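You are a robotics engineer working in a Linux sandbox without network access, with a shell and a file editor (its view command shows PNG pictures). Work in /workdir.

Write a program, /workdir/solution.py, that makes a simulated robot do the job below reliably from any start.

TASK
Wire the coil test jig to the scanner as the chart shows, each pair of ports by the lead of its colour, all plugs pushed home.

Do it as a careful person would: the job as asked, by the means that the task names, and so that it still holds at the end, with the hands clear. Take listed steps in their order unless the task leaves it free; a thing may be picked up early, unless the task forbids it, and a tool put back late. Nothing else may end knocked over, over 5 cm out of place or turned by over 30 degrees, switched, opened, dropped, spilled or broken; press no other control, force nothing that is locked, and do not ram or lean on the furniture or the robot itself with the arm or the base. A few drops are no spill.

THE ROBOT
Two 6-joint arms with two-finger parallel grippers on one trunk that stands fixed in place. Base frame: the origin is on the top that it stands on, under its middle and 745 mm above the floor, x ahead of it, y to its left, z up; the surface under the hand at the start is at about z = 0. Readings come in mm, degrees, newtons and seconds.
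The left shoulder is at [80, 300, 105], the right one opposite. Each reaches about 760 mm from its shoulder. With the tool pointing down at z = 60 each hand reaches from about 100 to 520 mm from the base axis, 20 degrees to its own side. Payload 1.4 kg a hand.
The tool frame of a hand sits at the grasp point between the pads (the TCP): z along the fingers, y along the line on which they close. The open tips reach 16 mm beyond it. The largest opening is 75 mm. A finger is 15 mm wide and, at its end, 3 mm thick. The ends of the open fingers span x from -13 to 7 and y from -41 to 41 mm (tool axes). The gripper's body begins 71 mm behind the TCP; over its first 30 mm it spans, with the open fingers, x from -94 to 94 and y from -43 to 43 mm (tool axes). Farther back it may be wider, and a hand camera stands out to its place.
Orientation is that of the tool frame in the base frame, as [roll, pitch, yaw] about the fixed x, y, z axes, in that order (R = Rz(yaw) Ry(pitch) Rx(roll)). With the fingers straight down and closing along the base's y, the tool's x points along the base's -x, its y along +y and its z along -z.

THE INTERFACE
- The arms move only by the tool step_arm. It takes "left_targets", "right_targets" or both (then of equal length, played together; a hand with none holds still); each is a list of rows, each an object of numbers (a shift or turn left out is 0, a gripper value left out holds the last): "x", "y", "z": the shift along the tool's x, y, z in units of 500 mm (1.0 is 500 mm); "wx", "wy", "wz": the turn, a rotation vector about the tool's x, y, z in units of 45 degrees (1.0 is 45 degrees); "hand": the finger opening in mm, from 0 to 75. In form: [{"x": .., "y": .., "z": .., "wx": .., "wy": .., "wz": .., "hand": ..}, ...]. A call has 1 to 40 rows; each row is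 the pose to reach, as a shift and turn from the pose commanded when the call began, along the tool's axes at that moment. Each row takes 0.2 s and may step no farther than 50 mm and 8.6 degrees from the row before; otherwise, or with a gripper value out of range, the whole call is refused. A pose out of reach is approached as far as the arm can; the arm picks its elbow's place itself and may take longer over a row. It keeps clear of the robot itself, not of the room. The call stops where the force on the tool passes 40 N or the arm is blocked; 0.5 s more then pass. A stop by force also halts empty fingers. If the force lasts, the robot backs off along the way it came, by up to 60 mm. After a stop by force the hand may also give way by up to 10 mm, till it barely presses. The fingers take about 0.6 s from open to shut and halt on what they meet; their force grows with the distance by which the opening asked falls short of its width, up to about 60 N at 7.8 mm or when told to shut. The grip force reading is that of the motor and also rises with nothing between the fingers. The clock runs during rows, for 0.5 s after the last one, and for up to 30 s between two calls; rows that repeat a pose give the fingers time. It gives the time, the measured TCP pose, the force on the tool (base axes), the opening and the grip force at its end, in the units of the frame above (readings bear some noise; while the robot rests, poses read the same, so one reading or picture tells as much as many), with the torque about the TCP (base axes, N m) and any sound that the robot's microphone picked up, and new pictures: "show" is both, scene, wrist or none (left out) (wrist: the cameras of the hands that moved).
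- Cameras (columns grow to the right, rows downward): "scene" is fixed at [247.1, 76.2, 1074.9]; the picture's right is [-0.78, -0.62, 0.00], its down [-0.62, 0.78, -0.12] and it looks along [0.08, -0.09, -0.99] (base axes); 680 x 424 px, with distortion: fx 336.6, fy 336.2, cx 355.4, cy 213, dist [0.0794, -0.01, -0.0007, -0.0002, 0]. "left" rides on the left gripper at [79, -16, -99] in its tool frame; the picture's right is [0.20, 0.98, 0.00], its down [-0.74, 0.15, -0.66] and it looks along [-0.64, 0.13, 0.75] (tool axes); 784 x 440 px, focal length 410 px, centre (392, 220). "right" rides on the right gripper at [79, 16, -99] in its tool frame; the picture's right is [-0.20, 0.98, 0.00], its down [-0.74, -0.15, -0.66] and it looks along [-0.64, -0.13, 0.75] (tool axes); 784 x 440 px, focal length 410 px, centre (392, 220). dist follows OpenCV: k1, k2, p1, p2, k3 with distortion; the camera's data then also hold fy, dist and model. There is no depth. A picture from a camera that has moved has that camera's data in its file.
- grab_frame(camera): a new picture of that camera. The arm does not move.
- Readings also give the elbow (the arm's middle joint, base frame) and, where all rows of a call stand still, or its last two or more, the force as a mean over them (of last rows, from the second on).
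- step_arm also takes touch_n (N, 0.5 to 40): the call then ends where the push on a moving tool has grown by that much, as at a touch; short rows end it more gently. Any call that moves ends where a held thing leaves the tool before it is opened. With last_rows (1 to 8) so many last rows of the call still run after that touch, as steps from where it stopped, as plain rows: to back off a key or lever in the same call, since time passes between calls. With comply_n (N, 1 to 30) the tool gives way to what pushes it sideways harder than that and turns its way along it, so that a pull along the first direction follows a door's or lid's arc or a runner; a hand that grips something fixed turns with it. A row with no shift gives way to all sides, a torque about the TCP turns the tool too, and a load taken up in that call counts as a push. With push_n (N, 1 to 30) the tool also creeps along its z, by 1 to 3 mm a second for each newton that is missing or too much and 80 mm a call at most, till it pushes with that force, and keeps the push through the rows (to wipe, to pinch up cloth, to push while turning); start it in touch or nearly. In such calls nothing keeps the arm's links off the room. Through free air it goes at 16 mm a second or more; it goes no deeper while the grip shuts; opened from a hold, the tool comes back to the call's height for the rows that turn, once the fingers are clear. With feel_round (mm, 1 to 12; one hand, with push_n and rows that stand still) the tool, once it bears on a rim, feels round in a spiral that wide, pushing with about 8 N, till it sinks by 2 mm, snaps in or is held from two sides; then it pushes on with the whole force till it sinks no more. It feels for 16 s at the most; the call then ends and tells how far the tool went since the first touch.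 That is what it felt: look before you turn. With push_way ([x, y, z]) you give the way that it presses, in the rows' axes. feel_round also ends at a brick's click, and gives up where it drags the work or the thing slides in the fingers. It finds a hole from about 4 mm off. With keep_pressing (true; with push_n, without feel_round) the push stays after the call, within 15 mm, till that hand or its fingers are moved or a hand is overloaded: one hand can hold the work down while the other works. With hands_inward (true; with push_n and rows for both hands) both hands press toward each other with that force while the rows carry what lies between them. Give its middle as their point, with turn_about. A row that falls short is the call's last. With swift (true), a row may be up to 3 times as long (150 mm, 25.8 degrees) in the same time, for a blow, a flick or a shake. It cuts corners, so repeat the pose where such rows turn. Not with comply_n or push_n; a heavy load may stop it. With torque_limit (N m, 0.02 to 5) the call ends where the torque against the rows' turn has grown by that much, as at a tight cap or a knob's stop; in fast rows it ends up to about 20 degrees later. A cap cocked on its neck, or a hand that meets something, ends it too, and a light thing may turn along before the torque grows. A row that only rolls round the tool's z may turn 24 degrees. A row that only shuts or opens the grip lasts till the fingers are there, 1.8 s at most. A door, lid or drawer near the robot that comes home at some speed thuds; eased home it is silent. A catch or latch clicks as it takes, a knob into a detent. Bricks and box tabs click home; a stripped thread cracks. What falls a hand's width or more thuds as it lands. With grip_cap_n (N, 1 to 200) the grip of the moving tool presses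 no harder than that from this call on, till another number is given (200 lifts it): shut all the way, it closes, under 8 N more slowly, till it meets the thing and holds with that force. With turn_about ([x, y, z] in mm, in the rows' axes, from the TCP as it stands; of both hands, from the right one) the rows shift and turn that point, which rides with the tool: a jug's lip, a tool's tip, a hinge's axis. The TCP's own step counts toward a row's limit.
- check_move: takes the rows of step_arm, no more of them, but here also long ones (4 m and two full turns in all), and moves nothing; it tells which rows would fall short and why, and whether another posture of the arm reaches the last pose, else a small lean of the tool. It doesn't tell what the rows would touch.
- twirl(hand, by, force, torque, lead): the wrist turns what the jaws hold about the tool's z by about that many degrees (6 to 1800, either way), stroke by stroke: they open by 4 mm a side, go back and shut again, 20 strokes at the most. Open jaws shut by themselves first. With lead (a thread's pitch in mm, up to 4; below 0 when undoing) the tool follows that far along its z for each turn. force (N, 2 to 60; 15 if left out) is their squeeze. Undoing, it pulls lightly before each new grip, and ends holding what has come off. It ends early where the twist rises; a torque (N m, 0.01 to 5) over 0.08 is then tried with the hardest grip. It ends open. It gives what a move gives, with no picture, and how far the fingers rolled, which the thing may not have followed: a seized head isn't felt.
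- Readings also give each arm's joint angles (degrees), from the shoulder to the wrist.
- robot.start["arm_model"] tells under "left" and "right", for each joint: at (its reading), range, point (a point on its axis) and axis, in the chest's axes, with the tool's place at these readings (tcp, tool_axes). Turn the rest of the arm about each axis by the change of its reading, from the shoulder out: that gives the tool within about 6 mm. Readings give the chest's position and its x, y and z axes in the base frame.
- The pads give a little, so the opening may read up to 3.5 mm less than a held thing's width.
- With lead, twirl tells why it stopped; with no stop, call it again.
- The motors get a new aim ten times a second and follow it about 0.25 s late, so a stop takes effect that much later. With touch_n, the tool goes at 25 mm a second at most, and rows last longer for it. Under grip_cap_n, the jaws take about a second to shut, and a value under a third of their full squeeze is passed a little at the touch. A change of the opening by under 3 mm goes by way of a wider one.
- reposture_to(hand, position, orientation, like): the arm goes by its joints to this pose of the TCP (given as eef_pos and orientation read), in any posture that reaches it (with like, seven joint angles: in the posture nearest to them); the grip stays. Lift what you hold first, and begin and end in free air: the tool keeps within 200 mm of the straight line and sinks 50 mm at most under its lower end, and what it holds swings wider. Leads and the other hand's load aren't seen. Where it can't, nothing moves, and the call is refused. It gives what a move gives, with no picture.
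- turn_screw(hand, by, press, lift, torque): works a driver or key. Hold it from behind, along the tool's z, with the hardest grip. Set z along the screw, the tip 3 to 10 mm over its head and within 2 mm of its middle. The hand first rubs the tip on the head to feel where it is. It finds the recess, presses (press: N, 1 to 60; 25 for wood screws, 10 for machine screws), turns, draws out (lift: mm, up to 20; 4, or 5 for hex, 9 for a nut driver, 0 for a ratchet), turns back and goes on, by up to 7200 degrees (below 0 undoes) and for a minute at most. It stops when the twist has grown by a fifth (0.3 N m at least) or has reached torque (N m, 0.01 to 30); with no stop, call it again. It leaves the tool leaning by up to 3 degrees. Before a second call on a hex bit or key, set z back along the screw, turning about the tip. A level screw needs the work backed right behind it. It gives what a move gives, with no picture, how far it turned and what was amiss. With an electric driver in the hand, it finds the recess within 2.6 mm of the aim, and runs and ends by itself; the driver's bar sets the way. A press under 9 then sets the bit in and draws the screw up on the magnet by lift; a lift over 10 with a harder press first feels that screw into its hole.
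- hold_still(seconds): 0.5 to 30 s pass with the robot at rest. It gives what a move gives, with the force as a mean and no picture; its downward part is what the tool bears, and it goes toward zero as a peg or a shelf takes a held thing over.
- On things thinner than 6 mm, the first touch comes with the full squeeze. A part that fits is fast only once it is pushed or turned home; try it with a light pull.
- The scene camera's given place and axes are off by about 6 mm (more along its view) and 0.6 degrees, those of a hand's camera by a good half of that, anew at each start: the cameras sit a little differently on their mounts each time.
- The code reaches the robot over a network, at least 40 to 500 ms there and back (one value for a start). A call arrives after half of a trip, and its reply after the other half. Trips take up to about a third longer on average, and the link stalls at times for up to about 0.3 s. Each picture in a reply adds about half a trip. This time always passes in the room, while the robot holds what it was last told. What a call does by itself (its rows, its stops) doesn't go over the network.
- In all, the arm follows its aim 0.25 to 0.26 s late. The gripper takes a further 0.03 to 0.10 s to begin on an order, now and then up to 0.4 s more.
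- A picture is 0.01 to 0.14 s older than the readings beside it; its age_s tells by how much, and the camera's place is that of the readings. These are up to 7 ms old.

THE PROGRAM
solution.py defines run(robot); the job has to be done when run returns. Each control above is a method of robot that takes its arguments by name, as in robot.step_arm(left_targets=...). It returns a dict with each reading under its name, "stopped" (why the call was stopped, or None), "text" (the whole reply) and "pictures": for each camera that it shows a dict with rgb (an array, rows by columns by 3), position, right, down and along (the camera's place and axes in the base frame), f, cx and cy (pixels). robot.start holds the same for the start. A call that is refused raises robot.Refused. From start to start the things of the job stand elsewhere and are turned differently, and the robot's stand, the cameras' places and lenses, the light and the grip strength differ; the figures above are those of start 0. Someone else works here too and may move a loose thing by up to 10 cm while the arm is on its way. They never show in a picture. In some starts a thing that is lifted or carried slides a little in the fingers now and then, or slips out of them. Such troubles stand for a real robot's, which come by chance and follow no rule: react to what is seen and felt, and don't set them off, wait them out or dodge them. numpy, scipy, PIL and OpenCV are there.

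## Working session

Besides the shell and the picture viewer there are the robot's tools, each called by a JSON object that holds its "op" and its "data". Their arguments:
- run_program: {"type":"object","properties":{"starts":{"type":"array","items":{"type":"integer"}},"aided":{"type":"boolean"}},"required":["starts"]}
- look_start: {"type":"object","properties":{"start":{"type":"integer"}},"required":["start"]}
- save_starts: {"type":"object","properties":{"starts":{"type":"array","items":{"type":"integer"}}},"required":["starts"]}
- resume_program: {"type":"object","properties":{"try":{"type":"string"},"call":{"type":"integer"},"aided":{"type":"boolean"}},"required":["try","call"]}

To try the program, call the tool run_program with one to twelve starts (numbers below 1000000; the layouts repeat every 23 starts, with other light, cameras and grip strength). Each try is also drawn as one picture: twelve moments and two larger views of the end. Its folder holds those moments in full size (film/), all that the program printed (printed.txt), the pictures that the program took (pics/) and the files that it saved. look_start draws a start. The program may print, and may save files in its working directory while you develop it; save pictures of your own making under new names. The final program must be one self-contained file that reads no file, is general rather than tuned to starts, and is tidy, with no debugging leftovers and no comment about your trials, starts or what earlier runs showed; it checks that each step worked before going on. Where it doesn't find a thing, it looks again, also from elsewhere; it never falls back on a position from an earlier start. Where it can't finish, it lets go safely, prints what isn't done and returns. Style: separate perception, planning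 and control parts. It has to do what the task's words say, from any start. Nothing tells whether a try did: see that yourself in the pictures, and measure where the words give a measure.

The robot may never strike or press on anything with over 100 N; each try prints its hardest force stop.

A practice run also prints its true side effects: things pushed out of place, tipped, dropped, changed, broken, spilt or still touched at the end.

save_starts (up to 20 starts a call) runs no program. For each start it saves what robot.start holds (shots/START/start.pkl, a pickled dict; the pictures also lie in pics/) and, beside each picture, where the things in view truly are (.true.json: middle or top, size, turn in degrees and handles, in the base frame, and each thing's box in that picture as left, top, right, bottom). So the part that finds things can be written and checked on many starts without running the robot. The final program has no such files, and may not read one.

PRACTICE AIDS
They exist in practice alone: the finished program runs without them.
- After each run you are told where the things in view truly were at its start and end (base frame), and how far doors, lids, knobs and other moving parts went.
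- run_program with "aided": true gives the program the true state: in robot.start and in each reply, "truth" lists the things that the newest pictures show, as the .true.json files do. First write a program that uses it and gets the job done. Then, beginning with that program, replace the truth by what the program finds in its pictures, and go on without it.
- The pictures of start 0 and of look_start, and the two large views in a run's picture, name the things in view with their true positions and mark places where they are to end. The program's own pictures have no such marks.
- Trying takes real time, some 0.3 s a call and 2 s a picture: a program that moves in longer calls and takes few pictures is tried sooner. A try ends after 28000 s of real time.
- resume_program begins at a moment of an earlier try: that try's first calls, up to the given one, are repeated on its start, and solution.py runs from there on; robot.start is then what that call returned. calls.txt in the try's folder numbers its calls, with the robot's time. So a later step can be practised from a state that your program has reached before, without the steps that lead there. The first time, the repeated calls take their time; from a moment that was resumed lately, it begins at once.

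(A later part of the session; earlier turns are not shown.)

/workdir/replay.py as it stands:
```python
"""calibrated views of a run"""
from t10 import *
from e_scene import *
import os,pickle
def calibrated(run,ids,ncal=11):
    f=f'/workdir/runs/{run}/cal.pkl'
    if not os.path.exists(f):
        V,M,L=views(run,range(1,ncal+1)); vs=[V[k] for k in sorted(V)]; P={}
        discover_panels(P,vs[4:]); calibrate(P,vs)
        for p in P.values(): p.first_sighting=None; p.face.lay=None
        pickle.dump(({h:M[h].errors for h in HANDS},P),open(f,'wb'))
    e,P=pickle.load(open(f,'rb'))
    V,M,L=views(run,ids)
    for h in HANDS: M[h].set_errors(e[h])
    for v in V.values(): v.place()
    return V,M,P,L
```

```bash
cd /workdir && cat p/g_control.py p/c_plugs.py
```

```text
from f_plan import *


# ---------------------------------------------------------------------------------------------
# Control: the arms
# ---------------------------------------------------------------------------------------------

def read_pose(reply, hand):
    return Pose(reply[hand + "_eef_pos"], Rotation.from_euler("xyz", reply[hand + "_orientation"], degrees=True).as_matrix())


def resampled(way, count):
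    """A way through postures, the first left out, in some number of steps that get shorter toward its ends."""
    phases = 2 * np.pi * np.arange(1, count + 1) / count
    stops = (len(way) - 1) * (phases - np.sin(phases)) / (2 * np.pi)
    return list(np.transpose([np.interp(stops, range(len(way)), angles) for angles in np.transpose(way)]))


class Arm:
    """One arm. Its joints are soft and stick, so each is aimed beyond its goal by a lead that is learnt as it moves."""

    STIFFNESS = np.radians([80, 80, 80, 10, 10, 10]) * 1000
    """N mm for each degree by which a joint is held off its aim."""
    SCATTER = np.array([0.12, 0.28, 0.33, 0.25, 0.2, 0.2])
    """Degrees by which a joint that slips and sticks misses its goal."""

    def __init__(self, robot, hand):
        self.robot, self.hand = robot, hand
        start, picture = robot.start, robot.start["pictures"][hand]
        camera = Pose(picture["position"], Rotation.from_matrix(np.transpose([picture["right"], picture["down"], picture["along"]])).as_matrix())
        self.model = ArmModel(Chain(start["arm_model"][hand], np.array(start["chest position"])), read_pose(start, hand).inv() @ camera)
        self.leads = np.array([[-1], [1]]) * [0.38, 1.05, 1.05, 1.0, 0.78, 0.62]
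        self.going, self.heard = np.zeros(6), ""
        self.note(start)
        self.command = self.reading

    def note(self, reply):
        self.reading = read_pose(reply, self.hand)
        rough = np.array(reply[self.hand + "_joint angles"])[self.model.chain.used]
        exact = self.model.chain.inverse(self.reading, rough)
        self.q = rough if exact is None else exact
        self.opening = reply[self.hand + "_grip_width"]
        self.force = np.array(reply[self.hand + "_contact_force"])
        self.heard += str(reply.get("heard") or "")
        self.clock = reply["clock"] #dev
        self.picture = (reply.get("pictures") or {}).get(self.hand)

    @property
    def tool(self):
        return self.model.tool(self.q)

    def view(self):
        """The picture that came with the last move, or else a new one."""
        picture, self.picture = self.picture or self.robot.grab_frame(camera=self.hand)["pictures"][self.hand], None
        return View(picture, self.model, self.q, self.opening)

    def wait(self, seconds):
        self.note(self.robot.hold_still(seconds=float(seconds)))

    def take_up(self):
        """Makes the place where the arm has come to a stop the one from which it is commanded."""
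        self.command = self.reading
        angles = Rotation.from_matrix(self.reading.R).as_euler("xyz", degrees=True)
        with contextlib.suppress(self.robot.Refused):
            self.note(self.robot.reposture_to(hand=self.hand, position=self.reading.p.tolist(), orientation=angles.tolist()))

    def lead(self, motion):
        """By how much the aims have to lie beyond the joints' goals for a motion; joints that stay are held midway."""
        return self.leads.mean(axis=0) + np.clip(motion / 0.06, -1, 1) * (self.leads[1] - self.leads[0]) / 2

    def aims_for(self, way):
        aims = [goal + self.lead(goal - before) for before, goal in zip([self.q] + way, way)]
        return aims + [aims[-1], aims[-1], way[-1] + self.lead(np.zeros(6))]

    def learn(self, before, goal):
        """Corrects the leads from where the joints came to rest after a free move from before to goal."""
        motion = goal - before
        for joint in np.nonzero(np.abs(motion) > 0.3)[0]:
            self.leads[int(motion[joint] > 0), joint] += 0.25 * np.clip(goal[joint] - self.q[joint], -0.6, 0.6)

    def poses_for(self, aims):
        """The commanded poses, one for each row, that go through some aims."""
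        poses = [self.command]
        for aim in aims:
            poses += poses[-1].steps_to(self.model.chain.forward(aim), 48, 8.5)
        return poses[1:]

    def rows_for(self, poses, opening):
        rows = []
        for pose in poses:
            step = self.command.inv() @ pose
            rows.append(dict(zip(("x", "y", "z", "wx", "wy", "wz"), np.r_[step.p / 500, turn_vector(step.R) / 45].tolist())))
            if opening is not None:
                rows[-1]["hand"] = float(opening)
        self.command = poses[-1]
        return rows

    def send(self, aims, opening=None, look=False):
        play({self: aims}, opening, look)

    def follow(self, way, opening=None, look=False, free=True):
        """Moves along a list of postures; free tells that it ends in free air."""
        before = ([self.q] + way)[-2]
        self.send(self.aims_for(way), opening, look)
        self.going = np.where(np.abs(way[-1] - before) > 0.06, np.sign(way[-1] - before), self.going)
        if free:
            self.learn(before, way[-1])

    def creep(self, way, look=False):
        """Follows a way slowly, since it may end against something."""
        fine = []
        for before, after in zip([self.q] + way, way):
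            length = np.linalg.norm(self.model.tool(after).p - self.model.tool(before).p)
            fine += list(np.linspace(before, after, int(length / 3.5) + 2)[1:])
        with contextlib.suppress(Bumped):
            self.follow(fine, look=look, free=False)

    def travel(self, way, opening=None, look=False, leg=np.inf):
        """Follows a way through free air in legs of some length; goes back by a leg if something holds the hand back."""
        places = np.array([self.model.tool(q).p for q in way])
        gone = np.cumsum(np.linalg.norm(np.diff([self.tool.p, *places], axis=0), axis=1))
        count = max(int(np.ceil(gone[-1] / leg)), 1)
        ends = sorted({*np.searchsorted(gone, gone[-1] * np.arange(1, count) / count) + 1, len(way)})
        for first, last in zip([0] + ends, ends):
            start = self.q
            if last < len(way):
                self.send(self.aims_for(way[first:last])[:-3], opening)
            else:
                self.follow(way[first:], opening, look)
            lag = np.linalg.norm(self.tool.p - places[last - 1])
            if np.linalg.norm(self.force) > 8 and lag > 8: print("   lag", round(lag), self.force, last < len(way), flush=True) #dev
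            if lag > 26 or lag > 10 and np.linalg.norm(self.force) > 9.5 and np.isfinite(leg):
                self.follow([start], free=False)
                raise Trouble("something holds the hand back")

    def relax(self):
        """Takes back any push."""
        self.send([self.q + self.lead(np.zeros(6))])

    def grip(self, opening, bias=0.0):
        """Opens or shuts the fingers, with the joints held midway but for a bias."""
        self.send([self.q + self.lead(np.zeros(6)) + bias] * 4, opening)

    def correction(self, point, goal, weights=np.eye(3), turn_weight=0.5):
        """The posture that best brings a point of the tool to where it is at a goal pose. A joint that moves
        stops only roughly where it should, so only those move whose help is worth that."""
        weigh = np.eye(6) * turn_weight
        weigh[:3, :3] = weights
        J = weigh @ self.model.chain.jacobian(self.q * self.model.gains + self.model.offsets, point) * self.model.gains
        miss = weigh @ np.r_[goal(point) - self.tool(point), turn_vector(goal.R @ self.tool.R.T)]
        options = []
        for moving in itertools.product((0, 1), repeat=6):
            motion = np.linalg.solve((J * moving).T @ (J * moving) + 0.05 * np.eye(6), (J * moving).T @ miss)
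            scatter = (self.SCATTER * np.where(motion * self.going < 0, 1.4, 1) + np.maximum(1.5 * self.SCATTER - np.abs(motion), 0)) * moving
            options.append((np.sum((J @ motion - miss) ** 2) + np.sum((J * scatter) ** 2), motion))
        return self.q + min(options, key=lambda option: option[0])[1]

    def give(self, point, force):
        """By how much the joints yield when a point of the tool pushes with a force."""
        return np.degrees(self.model.chain.jacobian(self.q, point)[:3].T @ force) / self.STIFFNESS


def play(aims, opening=None, look=False):
    """Sends one or both arms through their lists of aims, so that they arrive together."""
    poses = {arm: arm.poses_for(way) for arm, way in aims.items()}
    count = max(map(len, poses.values()))
    poses = {arm: [arm.command] * (count - len(way)) + way for arm, way in poses.items()}
    robot = next(iter(aims)).robot
    for first in range(0, count, 40):
        rows = {arm.hand + "_targets": arm.rows_for(way[first:first + 40], opening) for arm, way in poses.items()}
        try:
            reply = robot.step_arm(**rows, show="wrist" if look and first + 40 >= count else "none")
        except robot.Refused as refusal:
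            reply = {**robot.hold_still(seconds=0.5), "stopped": refusal}
        short = "out of reach" in reply["text"]
        if short or reply["stopped"]: print("   !!", reply["stopped"], [(k, v) for k, v in reply.items() if "reach" in k]) #dev
        for arm in aims:
            arm.note(reply)
        astray = max(np.linalg.norm(arm.reading.p - arm.command.p) for arm in aims)
        for arm in aims if short or reply["stopped"] else ():
            arm.take_up()
        if reply["stopped"]:
            raise (Bumped if "force" in str(reply["stopped"]) else Trouble)(f"a move was stopped: {reply['stopped']}")
        if short and astray > 12:
            raise FellShort("a move fell short")
from b_panel import *


# ---------------------------------------------------------------------------------------------
# Perception: plugs and cables
# ---------------------------------------------------------------------------------------------

HUES = {"red": (-25, 11), "orange": (11, 34), "yellow": (34, 70), "green": (90, 175), "blue": (195, 248), "purple": (248, 310)}
COLOURS = (*HUES, "black")


def colour_masks(view):
    """For each lead's colour, how surely each pixel has it, from 0 to 1."""
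    white = np.float32(np.percentile(view.grey, 85))
    hue, saturation, value = cv2.split(cv2.cvtColor(cv2.GaussianBlur(view.rgb, (0, 0), 0.5) / white, cv2.COLOR_RGB2HSV))
    vivid = np.clip((saturation - 0.25) / 0.2, 0, 1) * np.clip((saturation * value - 0.06) / 0.06, 0, 1)
    masks = {name: vivid * ((hue - low) % 360 < high - low) for name, (low, high) in HUES.items()}
    around = cv2.blur(cv2.dilate(cv2.medianBlur(view.grey, 9), np.ones((45, 45), np.uint8)), (25, 25)) / white
    masks["black"] = (1 - vivid) * np.clip((0.6 - value / np.maximum(around, 0.6)) / 0.22, 0, 1)
    return masks


def covered_by_others(masks, colour):
    """How surely each pixel shows a lead of another colour."""
    return np.max([mask ** 3 for other, mask in masks.items() if other != colour], axis=0)


def plug_points(centres, axes, eye, layout):
    """Points of plugs as seen from an eye. Rows of the layout: along the axis, across it, and to where the front end bulges."""
    centres, axes = np.atleast_2d(centres, axes)
    across = np.cross(axes, centres - eye)
    across /= np.linalg.norm(across, axis=1, keepdims=True)
    bulge = np.cross(axes, across) * np.sign(np.sum(axes * (centres - eye), axis=1, keepdims=True))
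    return centres[:, None] + layout @ np.stack([axes, across, bulge], axis=1)


def plug_rim(grow=0.0):
    """Layout of the sides and the front of a barrel's outline, grown by a margin."""
    radius, half = BARREL_RADIUS + grow, BARREL_HALF + grow
    sides = [[s, t, 0] for t in (radius, -radius) for s in np.linspace(-12, 12, 7)]
    return np.array(sides + [[half, radius * np.cos(a), radius * np.sin(a)] for a in np.radians(range(18, 180, 18))])


def plug_outline(grow=0.0):
    """Layout of the whole outline of a barrel."""
    rim = plug_rim(grow)
    return np.vstack([rim, -rim[rim[:, 2] > 0]])


PLUG_BODY = np.array([[s, t, 0] for s in np.linspace(-13, 13, 8) for t in (-4.8, -2, 2, 4.8)])
PLUG_TAIL = np.array([[s, t, 0] for s in (-17, -19.5) for t in (-2.6, 0, 2.6)] + [[s, 0, 0] for s in range(-22, -42, -3)])
PLUG_NECK = np.array([[s, t, 0] for s in (-22, -26, -30) for t in (-7, 7)])


def plug_scores(view, mask, seen, centres, axes):
    """How well plugs fill a colour's mask, stand free in it and have their cable behind them, from 0 to 1."""
    def values(layout):
        pixels = view.pixels(plug_points(centres, axes, view.camera.p, layout))
        weights = sample(seen, pixels)
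        return sample(mask, pixels) * weights + 0.4 * (1 - weights)

    near, far = values(np.vstack([plug_rim(1.8), PLUG_NECK])), values(np.vstack([plug_rim(4.5), PLUG_NECK]))
    around = np.mean(0.25 * near + 0.75 * np.minimum(near, far), axis=1)
    direction = values(PLUG_TAIL).mean(axis=1) - values(PLUG_TAIL * [-1, 1, 1]).mean(axis=1)
    return 0.8 * (values(PLUG_BODY).mean(axis=1) - around) + 0.25 * direction


def find_edges(view, mask, pixels, normals, reach):
    """Where a mask ends along outward lines through pixels: which edges were found, and their pixels."""
    steps = np.arange(-reach - 3, reach + 3.1, 0.5)
    lines = pixels[:, None] + steps[:, None] * normals[:, None]
    drop = cv2.filter2D(sample(mask, lines), -1, np.float32([[1] * 5 + [0] + [-1] * 5]) / 5)
    drop *= (np.abs(steps) <= reach) * (1 - 0.15 * np.abs(steps) / reach)
    slope = np.sum(np.gradient(sample(view.rgb.astype(np.float32), lines), axis=1) ** 2, axis=2)
    weights = slope ** 1.5 * (np.abs(steps - steps[drop.argmax(axis=1), None]) <= 1.5) + 1e-9
    in_picture = np.all((pixels > reach + 3) & (pixels < np.array(mask.shape[::-1]) - reach - 4), axis=1)
    return (drop.max(axis=1) > 0.4) & in_picture, pixels + (weights @ steps / weights.sum(axis=1))[:, None] * normals


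def fit_plug(view, mask, guess, spread, reaches=(3.0, 1.5, 1.0)):
    """A plug's pose that fits its outline, within a spread (along its axes, and about them) of a guess,
    and for each point of the outline whether it fits."""
    layout = plug_outline()
    outline = lambda plug, grow=0.0: plug_points(plug.p, plug.R[:, 0], view.camera.p, plug_outline(grow) if grow else layout)[0]
    scale = view.K[0, 0] / view.to_camera(guess.p)[2]
    change = np.zeros(6)
    for reach in reaches:
        plug = guess.nudged(change)
        points = outline(plug)
        tangents = np.where(layout[:, 2:] == 0, plug.R[:, 0], np.cross(plug.R[:, 0], points - plug.p) / BARREL_RADIUS)
        normals = (view.pixels(points + 0.1 * tangents) - view.pixels(points))[:, ::-1] * [1, -1]
        normals *= np.sign(np.sum(normals * (view.pixels(points) - view.pixels(plug.p)), axis=1, keepdims=True))
        normals /= np.linalg.norm(normals, axis=1, keepdims=True) + 1e-9
        found, edges = find_edges(view, mask, view.pixels(points), normals, max(reach * scale, 1.5))
        found &= ~view.behind_fingers(outline(plug, 0.5))
        misses = lambda x: np.sum((view.pixels(outline(guess.nudged(x))) - edges) * normals, axis=1) * found / 0.5
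        change = robust_fit(misses, spread, change, rounds=1)
    return guess.nudged(change), found & (np.abs(misses(change)) < max(2.0, 0.9 * scale))


def find_plugs(view, mask, seen, allowed, floor):
    """Plugs of one colour that lie on the table, best first, each with a score between a floor and 1."""
    rows, columns = np.mgrid[:mask.shape[0]:8, :mask.shape[1]:8]
    depths = view.to_camera(view.on_level(np.c_[columns.ravel(), rows.ravel()], BARREL_RADIUS))[:, 2].reshape(rows.shape)
    solid = cv2.morphologyEx((mask * seen > 0.5).astype(np.uint8), cv2.MORPH_CLOSE, np.ones((3, 3), np.uint8))
    thickness = cv2.distanceTransform(solid, cv2.DIST_L2, 5) * cv2.resize(depths, mask.shape[::-1]) / view.K[0, 0]
    spots = view.on_level(local_peaks(thickness.astype(np.float32), 6 * floor, 5, 3000), BARREL_RADIUS)
    headings, slides = (grid.ravel() for grid in np.meshgrid(np.arange(0, 360, 12), np.arange(-12, 13, 3)))
    axes = turn(np.outer(headings, UP))[:, :, 0]
    tried, plugs = [], []
    for spot in spots[allowed(spots)]:
        if len(tried) < 60 and all(np.linalg.norm(spot - other) > 6 for other in tried):
            tried.append(spot)
            centres = spot + slides[:, None] * axes
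            scores = plug_scores(view, mask, seen, centres, axes)
            best = scores.argmax()
            if scores[best] > floor - 0.1:
                plugs.append((Pose.level(*centres[best], headings[best]), scores[best]))
    fitted = []
    for plug, _ in distinct(plugs)[:5]:
        plug, fits = fit_plug(view, mask * seen, plug, [4, 3, 0.5, 0.1, 2, 10])
        fitted.append((plug, 0.8 * plug_scores(view, mask, seen, plug.p, plug.R[:, 0])[0] + 0.2 * min(1, fits.mean() / 0.8)))
    return [(plug, score) for plug, score in distinct(fitted) if score > floor and allowed(plug.p[None])[0]]


def distinct(plugs, apart=11.0):
    """The best of those scored plugs that would overlap, best first."""
    kept = []
    for plug, score in sorted(plugs, key=lambda item: -item[1]):
        if all(np.linalg.norm(other.inv()(plug.p) / [2.3, 1, 3]) > apart for other, _ in kept):
            kept.append((plug, score))
    return kept


def glossy_mask(view, mask, plug):
    """A colour's mask with the highlights of a plug seen from close by, which are pale but keep most of its tint."""
    rgb = cv2.GaussianBlur(view.rgb, (0, 0), 0.6).astype(np.float32)
    tints = rgb - rgb.mean(axis=2, keepdims=True)
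    sure = (view.outline([plug_points(plug.p, plug.R[:, 0], view.camera.p, plug_outline(3))[0]]) > 0) & (mask > 0.9)
    own = np.median(tints[sure], axis=0) if sure.sum() > 50 else np.zeros(3)
    if np.linalg.norm(own) < 10:
        return mask
    along = tints @ own / (own @ own)
    across = np.linalg.norm(tints - along[..., None] * own, axis=2) / np.linalg.norm(own)
    return np.clip((along - across - 0.3) / 0.2, 0, 1)


def track_plug(view, mask, guess, reach):
    """A plug's pose, within reach of a guess across the line of sight, and the share of its outline that fits."""
    steps = np.linspace(-reach, reach, int(2 * reach) + 1)
    shifts = np.array([[0, across, up] for across in steps for up in steps])
    scores = plug_scores(view, mask, view.unhidden(), guess(shifts), np.tile(guess.R[:, 0], (len(shifts), 1)))
    best = shifts[np.argmax(scores - 0.1 * np.sum(shifts ** 2, axis=1) / reach ** 2)]
    plug, fits = fit_plug(view, glossy_mask(view, mask, guess @ Pose(best)), guess @ Pose(best), [2.5, 3, 3, 0.01, 2, 3])
    return plug, fits.mean()


def search_plug(view, mask, guess, shifts, spread):
    """A plug's pose, at the best of some shifts from a guess, and its score."""
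    seen = view.unhidden()
    scores = plug_scores(view, mask, seen, guess.p + shifts, np.tile(guess.R[:, 0], (len(shifts), 1)))
    plug = fit_plug(view, mask, guess.shifted(shifts[scores.argmax()]), spread)[0]
    return plug, plug_scores(view, mask, seen, plug.p, plug.R[:, 0])[0]


def track_cable(view, mask, piece):
    """A piece of cable's pose, moved across to where a view shows the cable, or None."""
    offsets = np.arange(-12.0, 12.1)
    pixels = view.pixels(piece([[[along, across, 0] for along in range(-8, 9, 2)] for across in offsets]))
    fills = np.convolve(sample(mask * view.unhidden(), pixels).mean(axis=1), np.ones(3) / 3, "same")
    best = np.argmax(fills - np.abs(offsets) / 40)
    return piece @ Pose((0, offsets[best], 0)) if fills[best] > 0.3 else None


def fingers_fouled(view, masks, colour):
    """Whether the cable of another lead runs across the fingers, so that it may be caught between them."""
    fingers = cv2.erode(view.outline(map(view.tool, finger_solids(view.opening + 1.5)[:4])), np.ones((11, 11), np.uint8))
    strays = [cv2.erode(masks[other], np.ones((4, 4), np.uint8)) * fingers for other in HUES if other != colour]
    view.foul = max(np.sum(stray) for stray in strays) #dev
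    return max(np.sum(stray) for stray in strays) > 35


def held_plug(view, mask, guess):
    """The pose in the tool frame of the plug between the fingers, and the share of its outline that fits."""
    plug, fits = fit_plug(view, glossy_mask(view, mask, view.tool @ guess), view.tool @ guess, [3, 3, 3, 0.01, 6, 1], (4, 2.5, 1.5, 1, 1))
    return view.tool.inv() @ plug, fits.mean()
```

{"op": "run_program", "data": {"starts": [1,3,12,8], "aided": true}}

```text
start 1: the program ran to its end; ended at 1762 s after 792 calls; force stops 0; side effects: none; picture: runs/025_start1/film.png
truly, at the start (base frame, mm): coil scanner middle [497.0, -210.0, 58.0], turned -90.0 degrees; red lead middle [303.0, -221.0, 4.0]; red plug middle [260.0, -84.0, 6.0], turned 3.0 degrees; red plug middle [289.0, -83.0, 6.0], turned 4.0 degrees; yellow lead middle [368.0, -338.0, 3.0]; yellow plug middle [379.0, -213.0, 6.0], turned 32.0 degrees; yellow plug middle [406.0, -204.0, 6.0], turned -164.0 degrees; blue lead middle [114.0, 68.0, 2.0]; blue plug middle [190.0, -53.0, 6.0], turned -80.0 degrees; blue plug middle [165.0, -66.0, 6.0], turned 22.0 degrees; green lead middle [396.0, 114.0, 2.0]; green plug middle [391.0, -31.0, 6.0], turned 167.0 degrees; green plug middle [364.0, -22.0, 6.0], turned -18.0 degrees; orange lead middle [281.0, 166.0, 3.0]; orange plug middle [275.0, 23.0, 6.0], turned -7.0 degrees; orange plug middle [246.0, 26.0, 6.0], turned -10.0 degrees
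truly, at the end (base frame, mm): coil scanner middle [498.0, -210.0, 58.0], turned -90.0 degrees; red lead middle [328.0, 28.0, 16.0]; red plug middle [434.0, -142.0, 42.0], turned -88.0 degrees; red plug middle [428.0, 182.0, 42.0], turned 87.0 degrees; yellow lead middle [352.0, -35.0, 20.0]; yellow plug middle [425.0, 148.0, 42.0], turned 86.0 degrees; yellow plug middle [435.0, -210.0, 42.0], turned -89.0 degrees; blue lead middle [301.0, 8.0, 19.0]; blue plug middle [434.0, -108.0, 42.0], turned 91.0 degrees; blue plug middle [423.0, 114.0, 42.0], turned 83.0 degrees; green lead middle [331.0, -99.0, 17.0]; green plug middle [435.0, -278.0, 42.0], turned 91.0 degrees; green plug middle [421.0, 80.0, 42.0], turned 83.0 degrees; orange lead middle [312.0, -52.0, 31.0]; orange plug middle [435.0, -176.0, 42.0], turned 90.0 degrees; orange plug middle [418.0, 46.0, 42.0], turned -123.0 degrees
troubles 7
seated 12 seen 13 at 1761.3

start 3: the program ran to its end; ended at 1085 s after 553 calls; force stops 0; side effects: none; picture: runs/025_start3/film.png
truly, at the start (base frame, mm): coil scanner middle [498.0, -160.0, 58.0], turned -90.0 degrees; red lead middle [359.0, -184.0, 4.0]; red plug middle [380.0, -48.0, 6.0], turned 127.0 degrees; red plug middle [407.0, -51.0, 6.0], turned -7.0 degrees; yellow lead middle [294.0, -253.0, 4.0]; yellow plug middle [352.0, -122.0, 6.0], turned -29.0 degrees; yellow plug middle [376.0, -136.0, 6.0], turned -22.0 degrees; blue lead middle [212.0, 135.0, 2.0]; blue plug middle [261.0, 1.0, 6.0], turned -174.0 degrees; blue plug middle [231.0, -7.0, 6.0], turned 11.0 degrees; green lead middle [358.0, 172.0, 2.0]; green plug middle [372.0, 29.0, 6.0], turned -171.0 degrees; green plug middle [344.0, 29.0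, 6.0], turned -1.0 degrees; orange lead middle [223.0, 152.0, 5.0]; orange plug middle [165.0, 26.0, 6.0], turned 145.0 degrees; orange plug middle [147.0, 27.0, 6.0], turned 153.0 degrees
truly, at the end (base frame, mm): coil scanner middle [496.0, -158.0, 58.0], turned -91.0 degrees; red lead middle [323.0, 74.0, 17.0]; red plug middle [434.0, -90.0, 42.0], turned -9.0 degrees; red plug middle [435.0, 222.0, 42.0], turned -91.0 degrees; yellow lead middle [345.0, 19.0, 16.0]; yellow plug middle [433.0, -158.0, 42.0], turned -90.0 degrees; yellow plug middle [435.0, 188.0, 42.0], turned -91.0 degrees; blue lead middle [305.0, 49.0, 19.0]; blue plug middle [434.0, -56.0, 42.0], turned 90.0 degrees; blue plug middle [435.0, 154.0, 42.0], turned -86.0 degrees; green lead middle [331.0, -58.0, 18.0]; green plug middle [433.0, -226.0, 42.0], turned 91.0 degrees; green plug middle [435.0, 120.0, 42.0], turned 83.0 degrees; orange lead middle [303.0, -21.0, 28.0]; orange plug middle [434.0, -124.0, 42.0], turned 88.0 degrees; orange plug middle [435.0, 86.0, 42.0], turned 90.0 degrees
troubles 0
seated 14 seen 14 at 1084.5

start 12: the program ran to its end; ended at 1729 s after 751 calls; force stops 3, the hardest at 40 N; side effects: none; picture: runs/025_start12/film.png
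truly, at the start (base frame, mm): coil scanner middle [497.0, -10.0, 58.0], turned -90.0 degrees; red lead middle [318.0, -20.0, 6.0]; red plug middle [341.0, 119.0, 6.0], turned -8.0 degrees; red plug middle [369.0, 114.0, 6.0], turned -9.0 degrees; yellow lead middle [270.0, -180.0, 4.0]; yellow plug middle [343.0, -56.0, 6.0], turned 148.0 degrees; yellow plug middle [365.0, -72.0, 6.0], turned 147.0 degrees; blue lead middle [168.0, 299.0, 2.0]; blue plug middle [242.0, 176.0, 6.0], turned -82.0 degrees; blue plug middle [216.0, 164.0, 6.0], turned 21.0 degrees; green lead middle [378.0, 383.0, 2.0]; green plug middle [392.0, 240.0, 6.0], turned -173.0 degrees; green plug middle [364.0, 240.0, 6.0], turned -3.0 degrees; orange lead middle [267.0, 397.0, 2.0]; orange plug middle [278.0, 254.0, 6.0], turned -164.0 degrees; orange plug middle [249.0, 255.0, 6.0], turned -5.0 degrees
truly, at the end (base frame, mm): coil scanner middle [496.0, -11.0, 58.0], turned -89.0 degrees; red lead middle [290.0, 196.0, 37.0]; red plug middle [433.0, 56.0, 42.0], turned -85.0 degrees; red plug middle [331.0, 323.0, 42.0], turned -67.0 degrees; yellow lead middle [309.0, 143.0, 30.0]; yellow plug middle [433.0, -12.0, 42.0], turned 81.0 degrees; yellow plug middle [343.0, 292.0, 42.0], turned 179.0 degrees; blue lead middle [272.0, 125.0, 26.0]; blue plug middle [432.0, 90.0, 42.0], turned 92.0 degrees; blue plug middle [357.0, 260.0, 42.0], turned -64.0 degrees; green lead middle [327.0, 360.0, 2.0]; green plug middle [378.0, 220.0, 6.0], turned 27.0 degrees; green plug middle [359.0, 231.0, 6.0], turned 22.0 degrees; orange lead middle [278.0, 78.0, 20.0]; orange plug middle [433.0, 22.0, 42.0], turned 91.0 degrees; orange plug middle [384.0, 198.0, 42.0], turned -65.0 degrees
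troubles 13
seated 12 seen 12 at 1729.0

start 8: the program ran to its end; ended at 1258 s after 579 calls; force stops 0; side effects: none; picture: runs/025_start8/film.png
truly, at the start (base frame, mm): coil scanner middle [497.0, -210.0, 58.0], turned -90.0 degrees; red lead middle [366.0, -265.0, 2.0]; red plug middle [289.0, -144.0, 6.0], turned -165.0 degrees; red plug middle [313.0, -131.0, 6.0], turned 32.0 degrees; yellow lead middle [405.0, -380.0, 3.0]; yellow plug middle [332.0, -257.0, 6.0], turned 32.0 degrees; yellow plug middle [357.0, -244.0, 6.0], turned -158.0 degrees; blue lead middle [146.0, 134.0, 2.0]; blue plug middle [135.0, -9.0, 6.0], turned -117.0 degrees; blue plug middle [107.0, -4.0, 6.0], turned -15.0 degrees; green lead middle [309.0, 109.0, 4.0]; green plug middle [361.0, -28.0, 6.0], turned 14.0 degrees; green plug middle [332.0, -29.0, 6.0], turned 15.0 degrees; orange lead middle [267.0, 143.0, 4.0]; orange plug middle [235.0, 3.0, 6.0], turned 163.0 degrees; orange plug middle [208.0, 13.0, 6.0], turned 169.0 degrees
truly, at the end (base frame, mm): coil scanner middle [497.0, -209.0, 58.0], turned -90.0 degrees; red lead middle [331.0, 29.0, 17.0]; red plug middle [434.0, -141.0, 42.0], turned 85.0 degrees; red plug middle [441.0, 182.0, 42.0], turned -101.0 degrees; yellow lead middle [341.0, -28.0, 17.0]; yellow plug middle [435.0, -209.0, 42.0], turned 86.0 degrees; yellow plug middle [438.0, 148.0, 42.0], turned -97.0 degrees; blue lead middle [307.0, 5.0, 26.0]; blue plug middle [435.0, -107.0, 42.0], turned 90.0 degrees; blue plug middle [436.0, 114.0, 42.0], turned 87.0 degrees; green lead middle [332.0, -90.0, 20.0]; green plug middle [433.0, 80.0, 42.0], turned 84.0 degrees; green plug middle [434.0, -277.0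, 42.0], turned 90.0 degrees; orange lead middle [303.0, -69.0, 19.0]; orange plug middle [435.0, -175.0, 42.0], turned 92.0 degrees; orange plug middle [430.0, 46.0, 42.0], turned 82.0 degrees
troubles 1
seated 14 seen 14 at 1257.3
```

```bash
cd /workdir && cat ev.sh && ./ev.sh 025_start1 | cut -c1-220
```

```text
#!/bin/bash
# events of a run
for r in "$@"; do echo "== $r"; grep -E "${P:-step|SEATED|TROUBLE|MISSED|!!|no plan|Stopped|NOT|lag|in port|draw back|UNSEAT|Trace|Error|cable off|pulled}" runs/$r/dev.txt | sed -E 's/np.float64//g; s/array//g; s/ +/ /g; s/None //g; s/\[ /[/g; s/ \]/]/g; s/; the commanded pose.*//' | sed -E "s#(crowd [0-9]\.[0-9][0-9]?).*#\1#; s#step (left|right) ##" | uniq | cut -c1-${W:-125}; done
== 025_start1
 81.3 #18 l green [358.2 -21.3 5.6] -106.7 jig crowd 0.34
 184.2 #67 l SEATED green jig
 200.6 #77 r MISSED [0. 0.] False
 211.5 #85 r MISSED [0. 2.] False
 224.6 #96 r MISSED [1.5 2.] False
 245.5 #112 r SEATED green scanner
 257.8 #115 l purple [310.8 85.6 5.8] -87.4 jig crowd 0.08
 349.1 #155 l MISSED [0. 0.] False
 371.2 #171 l SEATED purple jig
 393.6 #183 r MISSED [0. 0.] False
 413.4 #198 r SEATED purple scanner
 429.0 #202 r yellow [398.2 -210.5 5.9] 105.5 (([200., 80.]), 100) crowd 0.69
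 477.5 #221 r yellow [197.2 73.6 6.3] 113.3 scanner crowd 0.00
 550.0 #254 l TROUBLE catch: the fingers do not get round the hanging plug
 587.4 #272 l TROUBLE catch: the fingers do not get round the hanging plug
 643.8 #297 r MISSED [0. 0.] False
 664.3 #313 r SEATED yellow scanner
 670.5 #315 l in port: the plug sits askew in the fingers
 671.8 #316 l TROUBLE the plug does not go home
 705.2 #327 l yellow [318.9 110. 5.8] 11.9 jig crowd 1.14
 744.8 #350 l SEATED yellow jig
 756.9 #353 r red [252.1 -82.7 6.1] 75.7 scanner crowd 0.06
 766.3 #357 r draw back
 lag 21 [12.4 7.3 -13.] True
 775.5 #361 r TROUBLE something holds the hand back
 801.1 #372 r red [259.3 -83.6 6.] 70.6 ('PULL', ([240., -150.]), ([-42., -144.])) crowd 0.90
 804.1 #373 r cable off by -2.0
 817.2 #380 r pulled, opening 1.2
 820.8 #382 r TROUBLE something holds the hand back
 833.7 #387 r red [222. -125.6 5.6] 99.6 scanner crowd 0.10
 927.0 #428 r MISSED [0. 0.] False
 945.7 #442 r SEATED red scanner
 961.7 #452 l MISSED [0. 0.] False
 980.8 #467 l SEATED red jig
 992.0 #470 r TROUBLE not there black [265.8 -167.6 6.]
 1005.4 #474 l orange [214.7 29.7 6.3] -128.6 ('PULL', ([240., 60.]), ([24., 87.])) crowd 1.27
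 1013.0 #475 l cable off by 2.0
 1024.9 #481 l pulled, opening 0.9
 1045.4 #487 l orange [239.1 116.6 6.] -135.1 jig crowd 0.03
 1151.0 #536 l SEATED orange jig
 1179.8 #553 r SEATED orange scanner
 1195.0 #557 l TROUBLE not there black [266.2 -185. 6.3]
 1210.5 #561 l blue [157.8 -65.7 5.9] -63.2 jig crowd 0.07
 1325.1 #615 l SEATED blue jig
 1344.5 #625 r MISSED [0. 0.] False
 1367.5 #643 r SEATED blue scanner
 1415.7 #655 r TROUBLE not there black [265.8 -167.5 6.]
 1468.3 #669 l TROUBLE not there black [263. -177.1 6.3]
 1493.9 #675 r black [278.2 -167.5 6.] 85.5 scanner crowd 0.62
 1503.3 #679 r draw back
 1507.3 #681 r TROUBLE another cable is caught in the fingers
 1532.1 #692 r black [259.6 -167.2 6.] 85.1 scanner crowd 0.00
 lag 21 [6.9 2.5 -8.4] True
 1549.1 #699 r TROUBLE something holds the hand back
 1573.1 #710 r black [284.5 -172.3 6.] 70.4 ('PULL', ([273., -210.]), ([-36., -114.])) crowd 0.02
 1576.0 #711 r cable off by 0.0
 lag 43 [3.5 8.6 1.4] False
 1591.2 #719 r pulled, opening 1.2
 1594.8 #721 r TROUBLE something holds the hand back
 1606.8 #726 r black [288.7 -237.2 5.8] 63.9 scanner crowd 0.65
 !! stopped in row 8 (right hand): the arm was blocked
 1706.3 #770 r in port: a move was stopped: stopped in row 8 (right hand): the arm was blocked
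 1711.2 #772 r TROUBLE the plug does not go home
```

```bash
cd /workdir && ./ev.sh 025_start12 | cut -c1-220
```

```text
== 025_start12
 63.4 #16 r red [346.3 109.4 5.4] 79.6 scanner crowd 8.95
 150.3 #63 r SEATED red scanner
 172.2 #79 l SEATED red jig
 184.6 #82 r yellow [343.7 -63.3 6.] 56.8 scanner crowd 0.05
 264.9 #125 r SEATED yellow scanner
 285.2 #141 l SEATED yellow jig
 296.1 #144 l purple [345.8 251. 5.7] -89.6 jig crowd 0.05
 299.2 #145 l TROUBLE the plug is not under the fingers
 312.0 #150 l purple [345.8 251.4 5.7] -89.2 jig crowd 0.10
 320.5 #154 l draw back
 lag 22 [7.9 2.2 -6.3] True
 332.4 #158 l TROUBLE something holds the hand back
 355.2 #169 l purple [312.3 252.3 5.8] -102.0 jig crowd 0.79
 !! [('left hand out of reach, approached as far as the arm can', 'row 2 (row 2: joint 6 at its end (1 is at the shoulder); s
 !! [('left hand out of reach, approached as far as the arm can', 'row 2 (row 2: joint 6 at its end (1 is at the shoulder); s
 !! [('left hand out of reach, approached as far as the arm can', 'row 3 (row 3: joint 6 at its end (1 is at the shoulder); s
 370.0 #182 l TROUBLE another cable is caught in the fingers
 396.7 #194 l purple [341.2 191.9 5.8] -64.1 ('PULL', ([332., 258.]), ([-21., 149.])) crowd 1.05
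 403.2 #195 l cable off by 0.0
 lag 42 [1.7 -13.9 -0.2] True
 415.6 #203 l pulled, opening 2.0
 418.9 #205 l TROUBLE something holds the hand back
 435.0 #210 l purple [340. 264.8 5.8] -78.0 ('PULL', ([318., 347.]), ([-24., 87.])) crowd 0.86
 441.9 #211 l cable off by -10.0
 lag 26 [0.7 -9.1 0.1] True
 lag 55 [5.6 -13.4 1.4] False
 454.3 #218 l pulled, opening 0.0
 457.5 #220 l TROUBLE something holds the hand back
 473.8 #225 l green [367.6 231.1 5.7] -66.5 ('PULL', ([357., 279.]), ([-25., 117.])) crowd 1.38
 !! stopped in row 6 (left hand): the force on the tool passed its limit at 40 N (the readings are from after the stop)
 477.1 #227 l TROUBLE a move was stopped: stopped in row 6 (left hand): the force on the tool passed its limit at 40 N (the r
 489.3 #232 l green [387.3 218.4 5.8] -61.6 jig crowd 0.91
 lag 31 [-12.1 1.9 21.] False
 494.6 #234 l TROUBLE something holds the hand back
 503.7 #237 l green [387.1 218.9 5.9] -61.0 jig crowd 0.92
 !! stopped in row 10 (left hand): the force on the tool passed its limit at 40 N (the readings are from after the stop)
 507.4 #239 l TROUBLE a move was stopped: stopped in row 10 (left hand): the force on the tool passed its limit at 40 N (the 
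 520.6 #244 l green [387.3 218.4 5.9] -63.0 ('PULL', ([371., 254.]), ([-115., 96.])) crowd 0.93
 lag 25 [-12.5 0. 18.2] False
 523.6 #245 l cable off by 0.0
 lag 34 [-13.8 1. 26.] False
 527.3 #247 l TROUBLE something holds the hand back
 540.1 #252 l green [386.9 218.1 5.8] -62.0 jig crowd 0.96
 !! stopped in row 10 (left hand): the force on the tool passed its limit at 40 N (the readings are from after the stop)
 544.0 #254 l TROUBLE a move was stopped: stopped in row 10 (left hand): the force on the tool passed its limit at 40 N (the 
 556.9 #259 l green [386.7 219.2 5.8] -61.0 ('PULL', ([370., 255.]), ([-115., 96.])) crowd 0.93
 lag 22 [-4.9 -1.8 13.1] False
 564.2 #260 l cable off by 0.0
 lag 30 [-10.3 -3.5 21.3] False
 567.6 #262 l TROUBLE something holds the hand back
 588.9 #268 r black [229.8 55.4 6.] 103.2 scanner crowd 0.00
 696.8 #323 r SEATED black scanner
 724.1 #341 l SEATED black jig
 735.5 #344 l orange [258.1 253.8 6.] -90.7 jig crowd 0.89
 829.4 #392 l SEATED orange jig
 851.5 #405 r MISSED [0. 0.] False
 870.2 #421 r SEATED orange scanner
 881.6 #424 l blue [224.4 161. 5.7] -64.8 (([200., -40.]), -75) crowd 3.50
 919.6 #441 l blue [200.7 -40.6 6.] -71.6 jig crowd 0.01
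 1010.4 #488 l SEATED blue jig
 1038.5 #507 r SEATED blue scanner
 1049.4 #510 l TROUBLE not there purple [333.7 269. 6.4]
 1054.5 #512 l no plan green [385.9 219.7 6.]
 1058.0 #513 l purple [322.7 258.1 5.9] -74.0 ('PULL', ([315., 375.]), ([-73., 53.])) crowd 0.99
 1065.1 #514 l cable off by -3.0
 1075.8 #520 l pulled, opening 2.0
 1092.3 #525 l purple [300.3 291.3 5.6] -58.0 ('PULL', ([284., 327.]), ([-87., -22.])) crowd 0.03
 1099.2 #526 l cable off by 1.0
 1107.9 #531 l TROUBLE the fingers did not close on the one thing alone
 1123.6 #536 l purple [311.2 334. 6.] -44.6 (([340., -20.]), -50) crowd 0.29
 1132.8 #540 l draw back
 1166.4 #556 l purple [341.4 -16.6 5.6] -51.7 jig crowd 0.02
 1270.8 #610 l SEATED purple jig
 1278.5 #612 r in port: the plug sits askew in the fingers
 1279.6 #613 r TROUBLE the plug does not go home
 1304.9 #623 r purple [321.2 -63.7 5.5] -6.2 scanner crowd 0.10
 1341.5 #646 r SEATED purple scanner
 1352.2 #649 l TROUBLE not there green [385.6 219.7 6.]
 1396.4 #661 l TROUBLE not there green [385.6 218.9 6.1]
 1440.5 #673 l TROUBLE not there green [385.7 218.6 6.]
 1484.6 #685 l TROUBLE not there green [385.9 218.6 6.1]
 1528.9 #697 l TROUBLE not there green [385.9 219.2 6.]
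 1573.0 #709 l TROUBLE not there green [385.9 219.2 6.]
 1617.3 #721 l TROUBLE not there green [385.8 219. 6.1]
 1661.4 #733 l TROUBLE not there green [385.8 218.7 6.1]
 1705.7 #745 l TROUBLE not there green [386.1 218.9 6.1]
```

View /workdir/runs/025_start12/film.png

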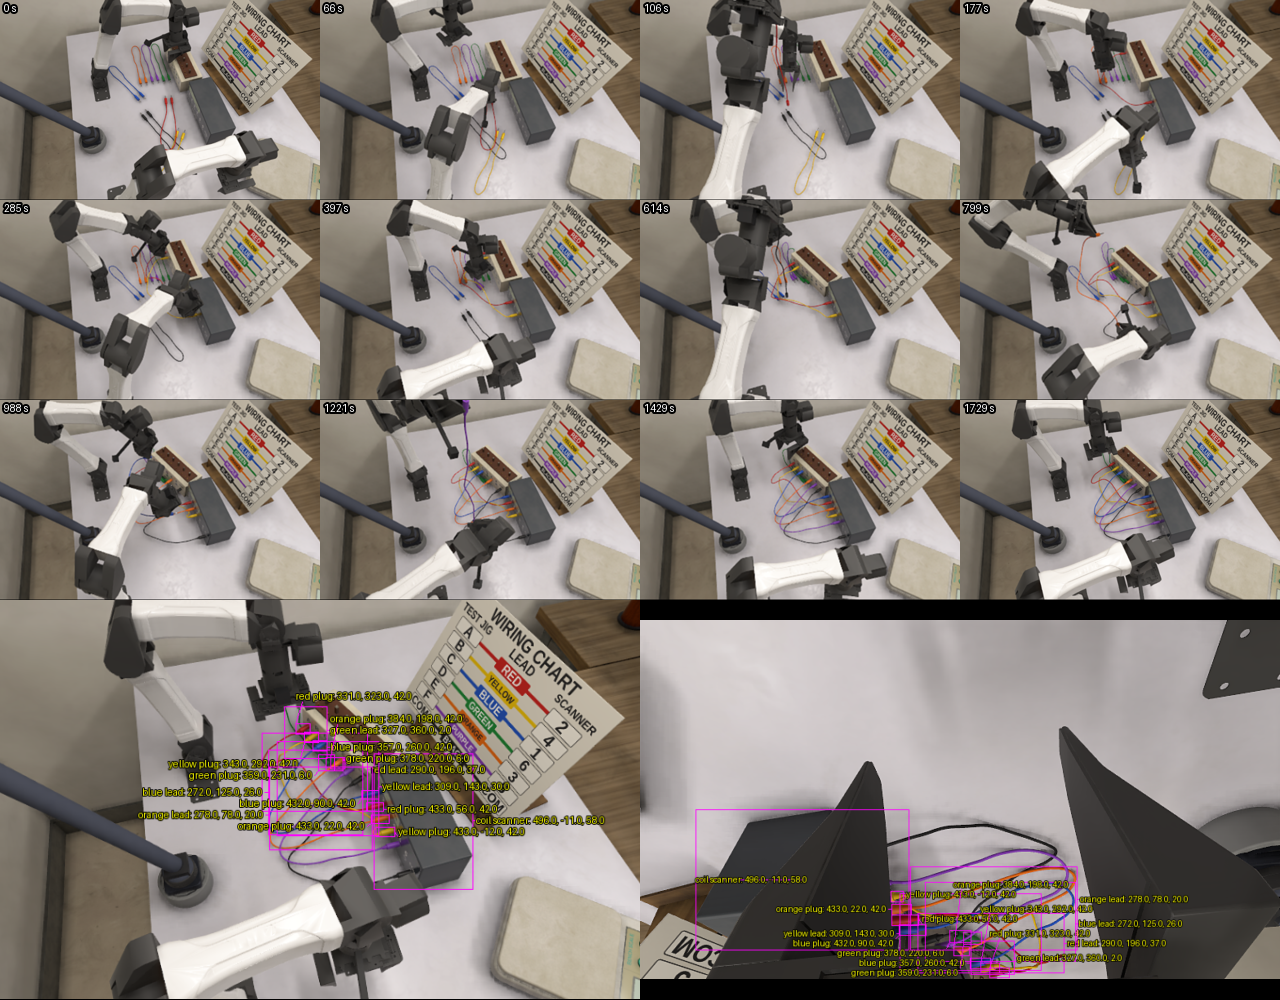

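```bash
cd /workdir && ls runs/025_start12 runs/025_start12/film; grep -nE "panel|spread|review" runs/025_start12/dev.txt | cut -c1-160 | head -60; cat pv.py; cat evo.py
```

```text
runs/025_start12:
calls.txt
dev.txt
film
film.png
log.pkl
pics
printed.txt
solution.py

runs/025_start12/film:
00_0s.png
01_66s.png
02_106s.png
03_177s.png
04_285s.png
05_397s.png
06_614s.png
07_799s.png
08_988s.png
09_1221s.png
10_1429s.png
11_1729s.png
1:   27.8 #10 l panels [('jig', array([426., 271.,  42.]), np.float64(1.2)), ('scanner', array([451., -15.,  42.]), np.float64(-0.4))] 16
23:  123.2 #43 l spread True [-0.2 -0.5 -1. ]
24:  123.2 #43 r spread True [-1.5  2.2 -1.5]
26:  126.2 #44 r panel [-2.  -1.2 -0.1] [-0.7  0.  -0.2]
47:  152.8 #64 l panel [ 1.9 -0.1  0.4] [-0.   0.3 -0.3]
81:  241.2 #107 l spread True [-3.9  0.4  1.3]
82:  241.2 #107 r spread True [2.  1.2 4.2]
84:  243.9 #108 r panel [-2.3  0.3 -1.6] [-0.5  0.1 -0.1]
103:  267.4 #126 l panel [ 1.9  0.5 -0.3] [ 0.   0.3 -0.1]
233:  670.7 #305 l spread True [-40.6 -41.2   1.4]
234:  670.7 #305 r spread True [ 0.7 -1.2  5.5]
235:  673.7 #306 r panel [-0.1 -1.3 -3.3] [-0.5  0.6 -0.1]
251:  704.3 #325 l panel [ 1.1 -1.4 -0.8] [0.1 0.  0.5]
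288:  806.3 #375 l spread True [-2.5  1.7  1.6]
289:  806.3 #375 r spread True [ 2.5 -1.6  6.1]
291:  809.3 #376 l panel [ 0.5 -1.8 -1. ] [ 0.2 -0.2  0.1]
309:  837.2 #394 r panel [-3.5  1.1 -1.9] [-0.5 -0.3 -0.3]
370:  988.0 #472 l spread True [-1.3  2.3  1.2]
371:  988.0 #472 r spread True [1.4 1.1 4.4]
373:  991.4 #473 l panel [ 0.7 -1.  -0.6] [ 0.1 -0.3  0.2]
390: 1017.9 #490 r panel [-1.9  0.5 -1.8] [-0.2 -0.3 -0.3]
462: 1249.2 #594 l spread True [-1.3  1.7  1.2]
463: 1249.2 #594 r spread True [ 3.2 -0.4  4.1]
465: 1252.4 #595 l panel [-0.3 -2.6 -0.8] [ 0.2 -0.1  0.1]
482: 1278.5 #612 r panel [-1.4  0.7 -2.3] [-0.2  0.4  0.3]
495: 1318.0 #629 r panel [-0.8 -0.9 -0.2] [-0.2 -0.1 -0.8]
618: 1709.2 #746 l review jig {'blue', 'orange', 'purple', 'black'}
624: 1711.4 #747 l review jig {'black', 'purple', 'red', 'yellow', 'blue', 'orange'}
629: 1721.6 #749 r review scanner {'blue', 'purple', 'black'}
634: 1724.0 #750 r review scanner {'black', 'purple', 'red', 'yellow', 'blue', 'orange'}
"""pv.py k n crop RUN:ids ... : pictures of several runs on one sheet"""
from tools import *
k=float(sys.argv[1]); n=int(sys.argv[2]); c=eval(sys.argv[3]); ims=[]
for a in sys.argv[4:]:
    r,ids=a.split(':'); ids=eval('['+ids+']'); L=read(r,ids)
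    for i in ids:
        for cam,p in (L[i][2].get('pictures') or {}).items():
            im=p['rgb'][::-1,::-1]
            if c: im=im[c[1]:c[3],c[0]:c[2]]
            im=cv2.resize(gam(np.ascontiguousarray(im),.75),None,fx=k,fy=k,interpolation=cv2.INTER_AREA if k<1 else cv2.INTER_CUBIC); cv2.putText(im,f'{r.split("start")[1]}:{i}{cam[0]}',(5,16),0,.55,(255,0,255),2); ims.append(im)
save('a',grid(ims,n))
"""top-down mosaics at the REST surveys of a run: evo.py RUN first last step"""
from replay import *
import re
def top(vs,k,yc,w=720,h=400):
    out=np.zeros((int(h*k),int(w*k),3),np.float32); W=np.zeros(out.shape[:2],np.float32)+1e-6
    for v in vs:
        a=([490,yc+w/2,3.],[0,-1/k,0],[-1/k,0,0],out.shape[1::-1])
        im=v.sheet(v.rgb,*a).astype(np.float32); m=v.sheet(v.unhidden(),*a)
        r,c=np.mgrid[:out.shape[0],:out.shape[1]]/k
        d=np.hypot(490-r-v.camera.p[0],yc+w/2-c-v.camera.p[1]); ww=m*np.exp(-d/9)*1e18
        out+=im*ww[...,None]; W+=ww
    return (out/W[...,None]).astype(np.uint8)
def surveys(run):
    t=open(f'runs/{run}/dev.txt').read().split('\n'); ids=[]; prev=False
    for l in t:
        m=re.search(r'([\d.]+) #(\d+) \w loose',l)
        if m and not prev: ids.append((int(m[2]),float(m[1])))
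        prev=bool(m)
    return ids
if __name__=='__main__':
    run=sys.argv[1]; S=surveys(run); S=eval('S['+sys.argv[2]+']'); k=float(sys.argv[3]) if len(sys.argv)>3 else .66
    V,M,P,L=calibrated(run,[j for i,_ in S for j in (i-1,i)]); yc=(P['jig'].pose.p[1]+P['scanner'].pose.p[1])/2*.6; ims=[]
    for i,t in S:
        im=gam(top([v for kk,v in V.items() if kk[0] in (i-1,i)],k,yc),.8).copy(); cv2.putText(im,f'#{i} {t:.0f}s',(3,14),0,.5,(255,0,255),1); ims.append(im)
    save('a',grid(ims,int(1930//ims[0].shape[1])))
```

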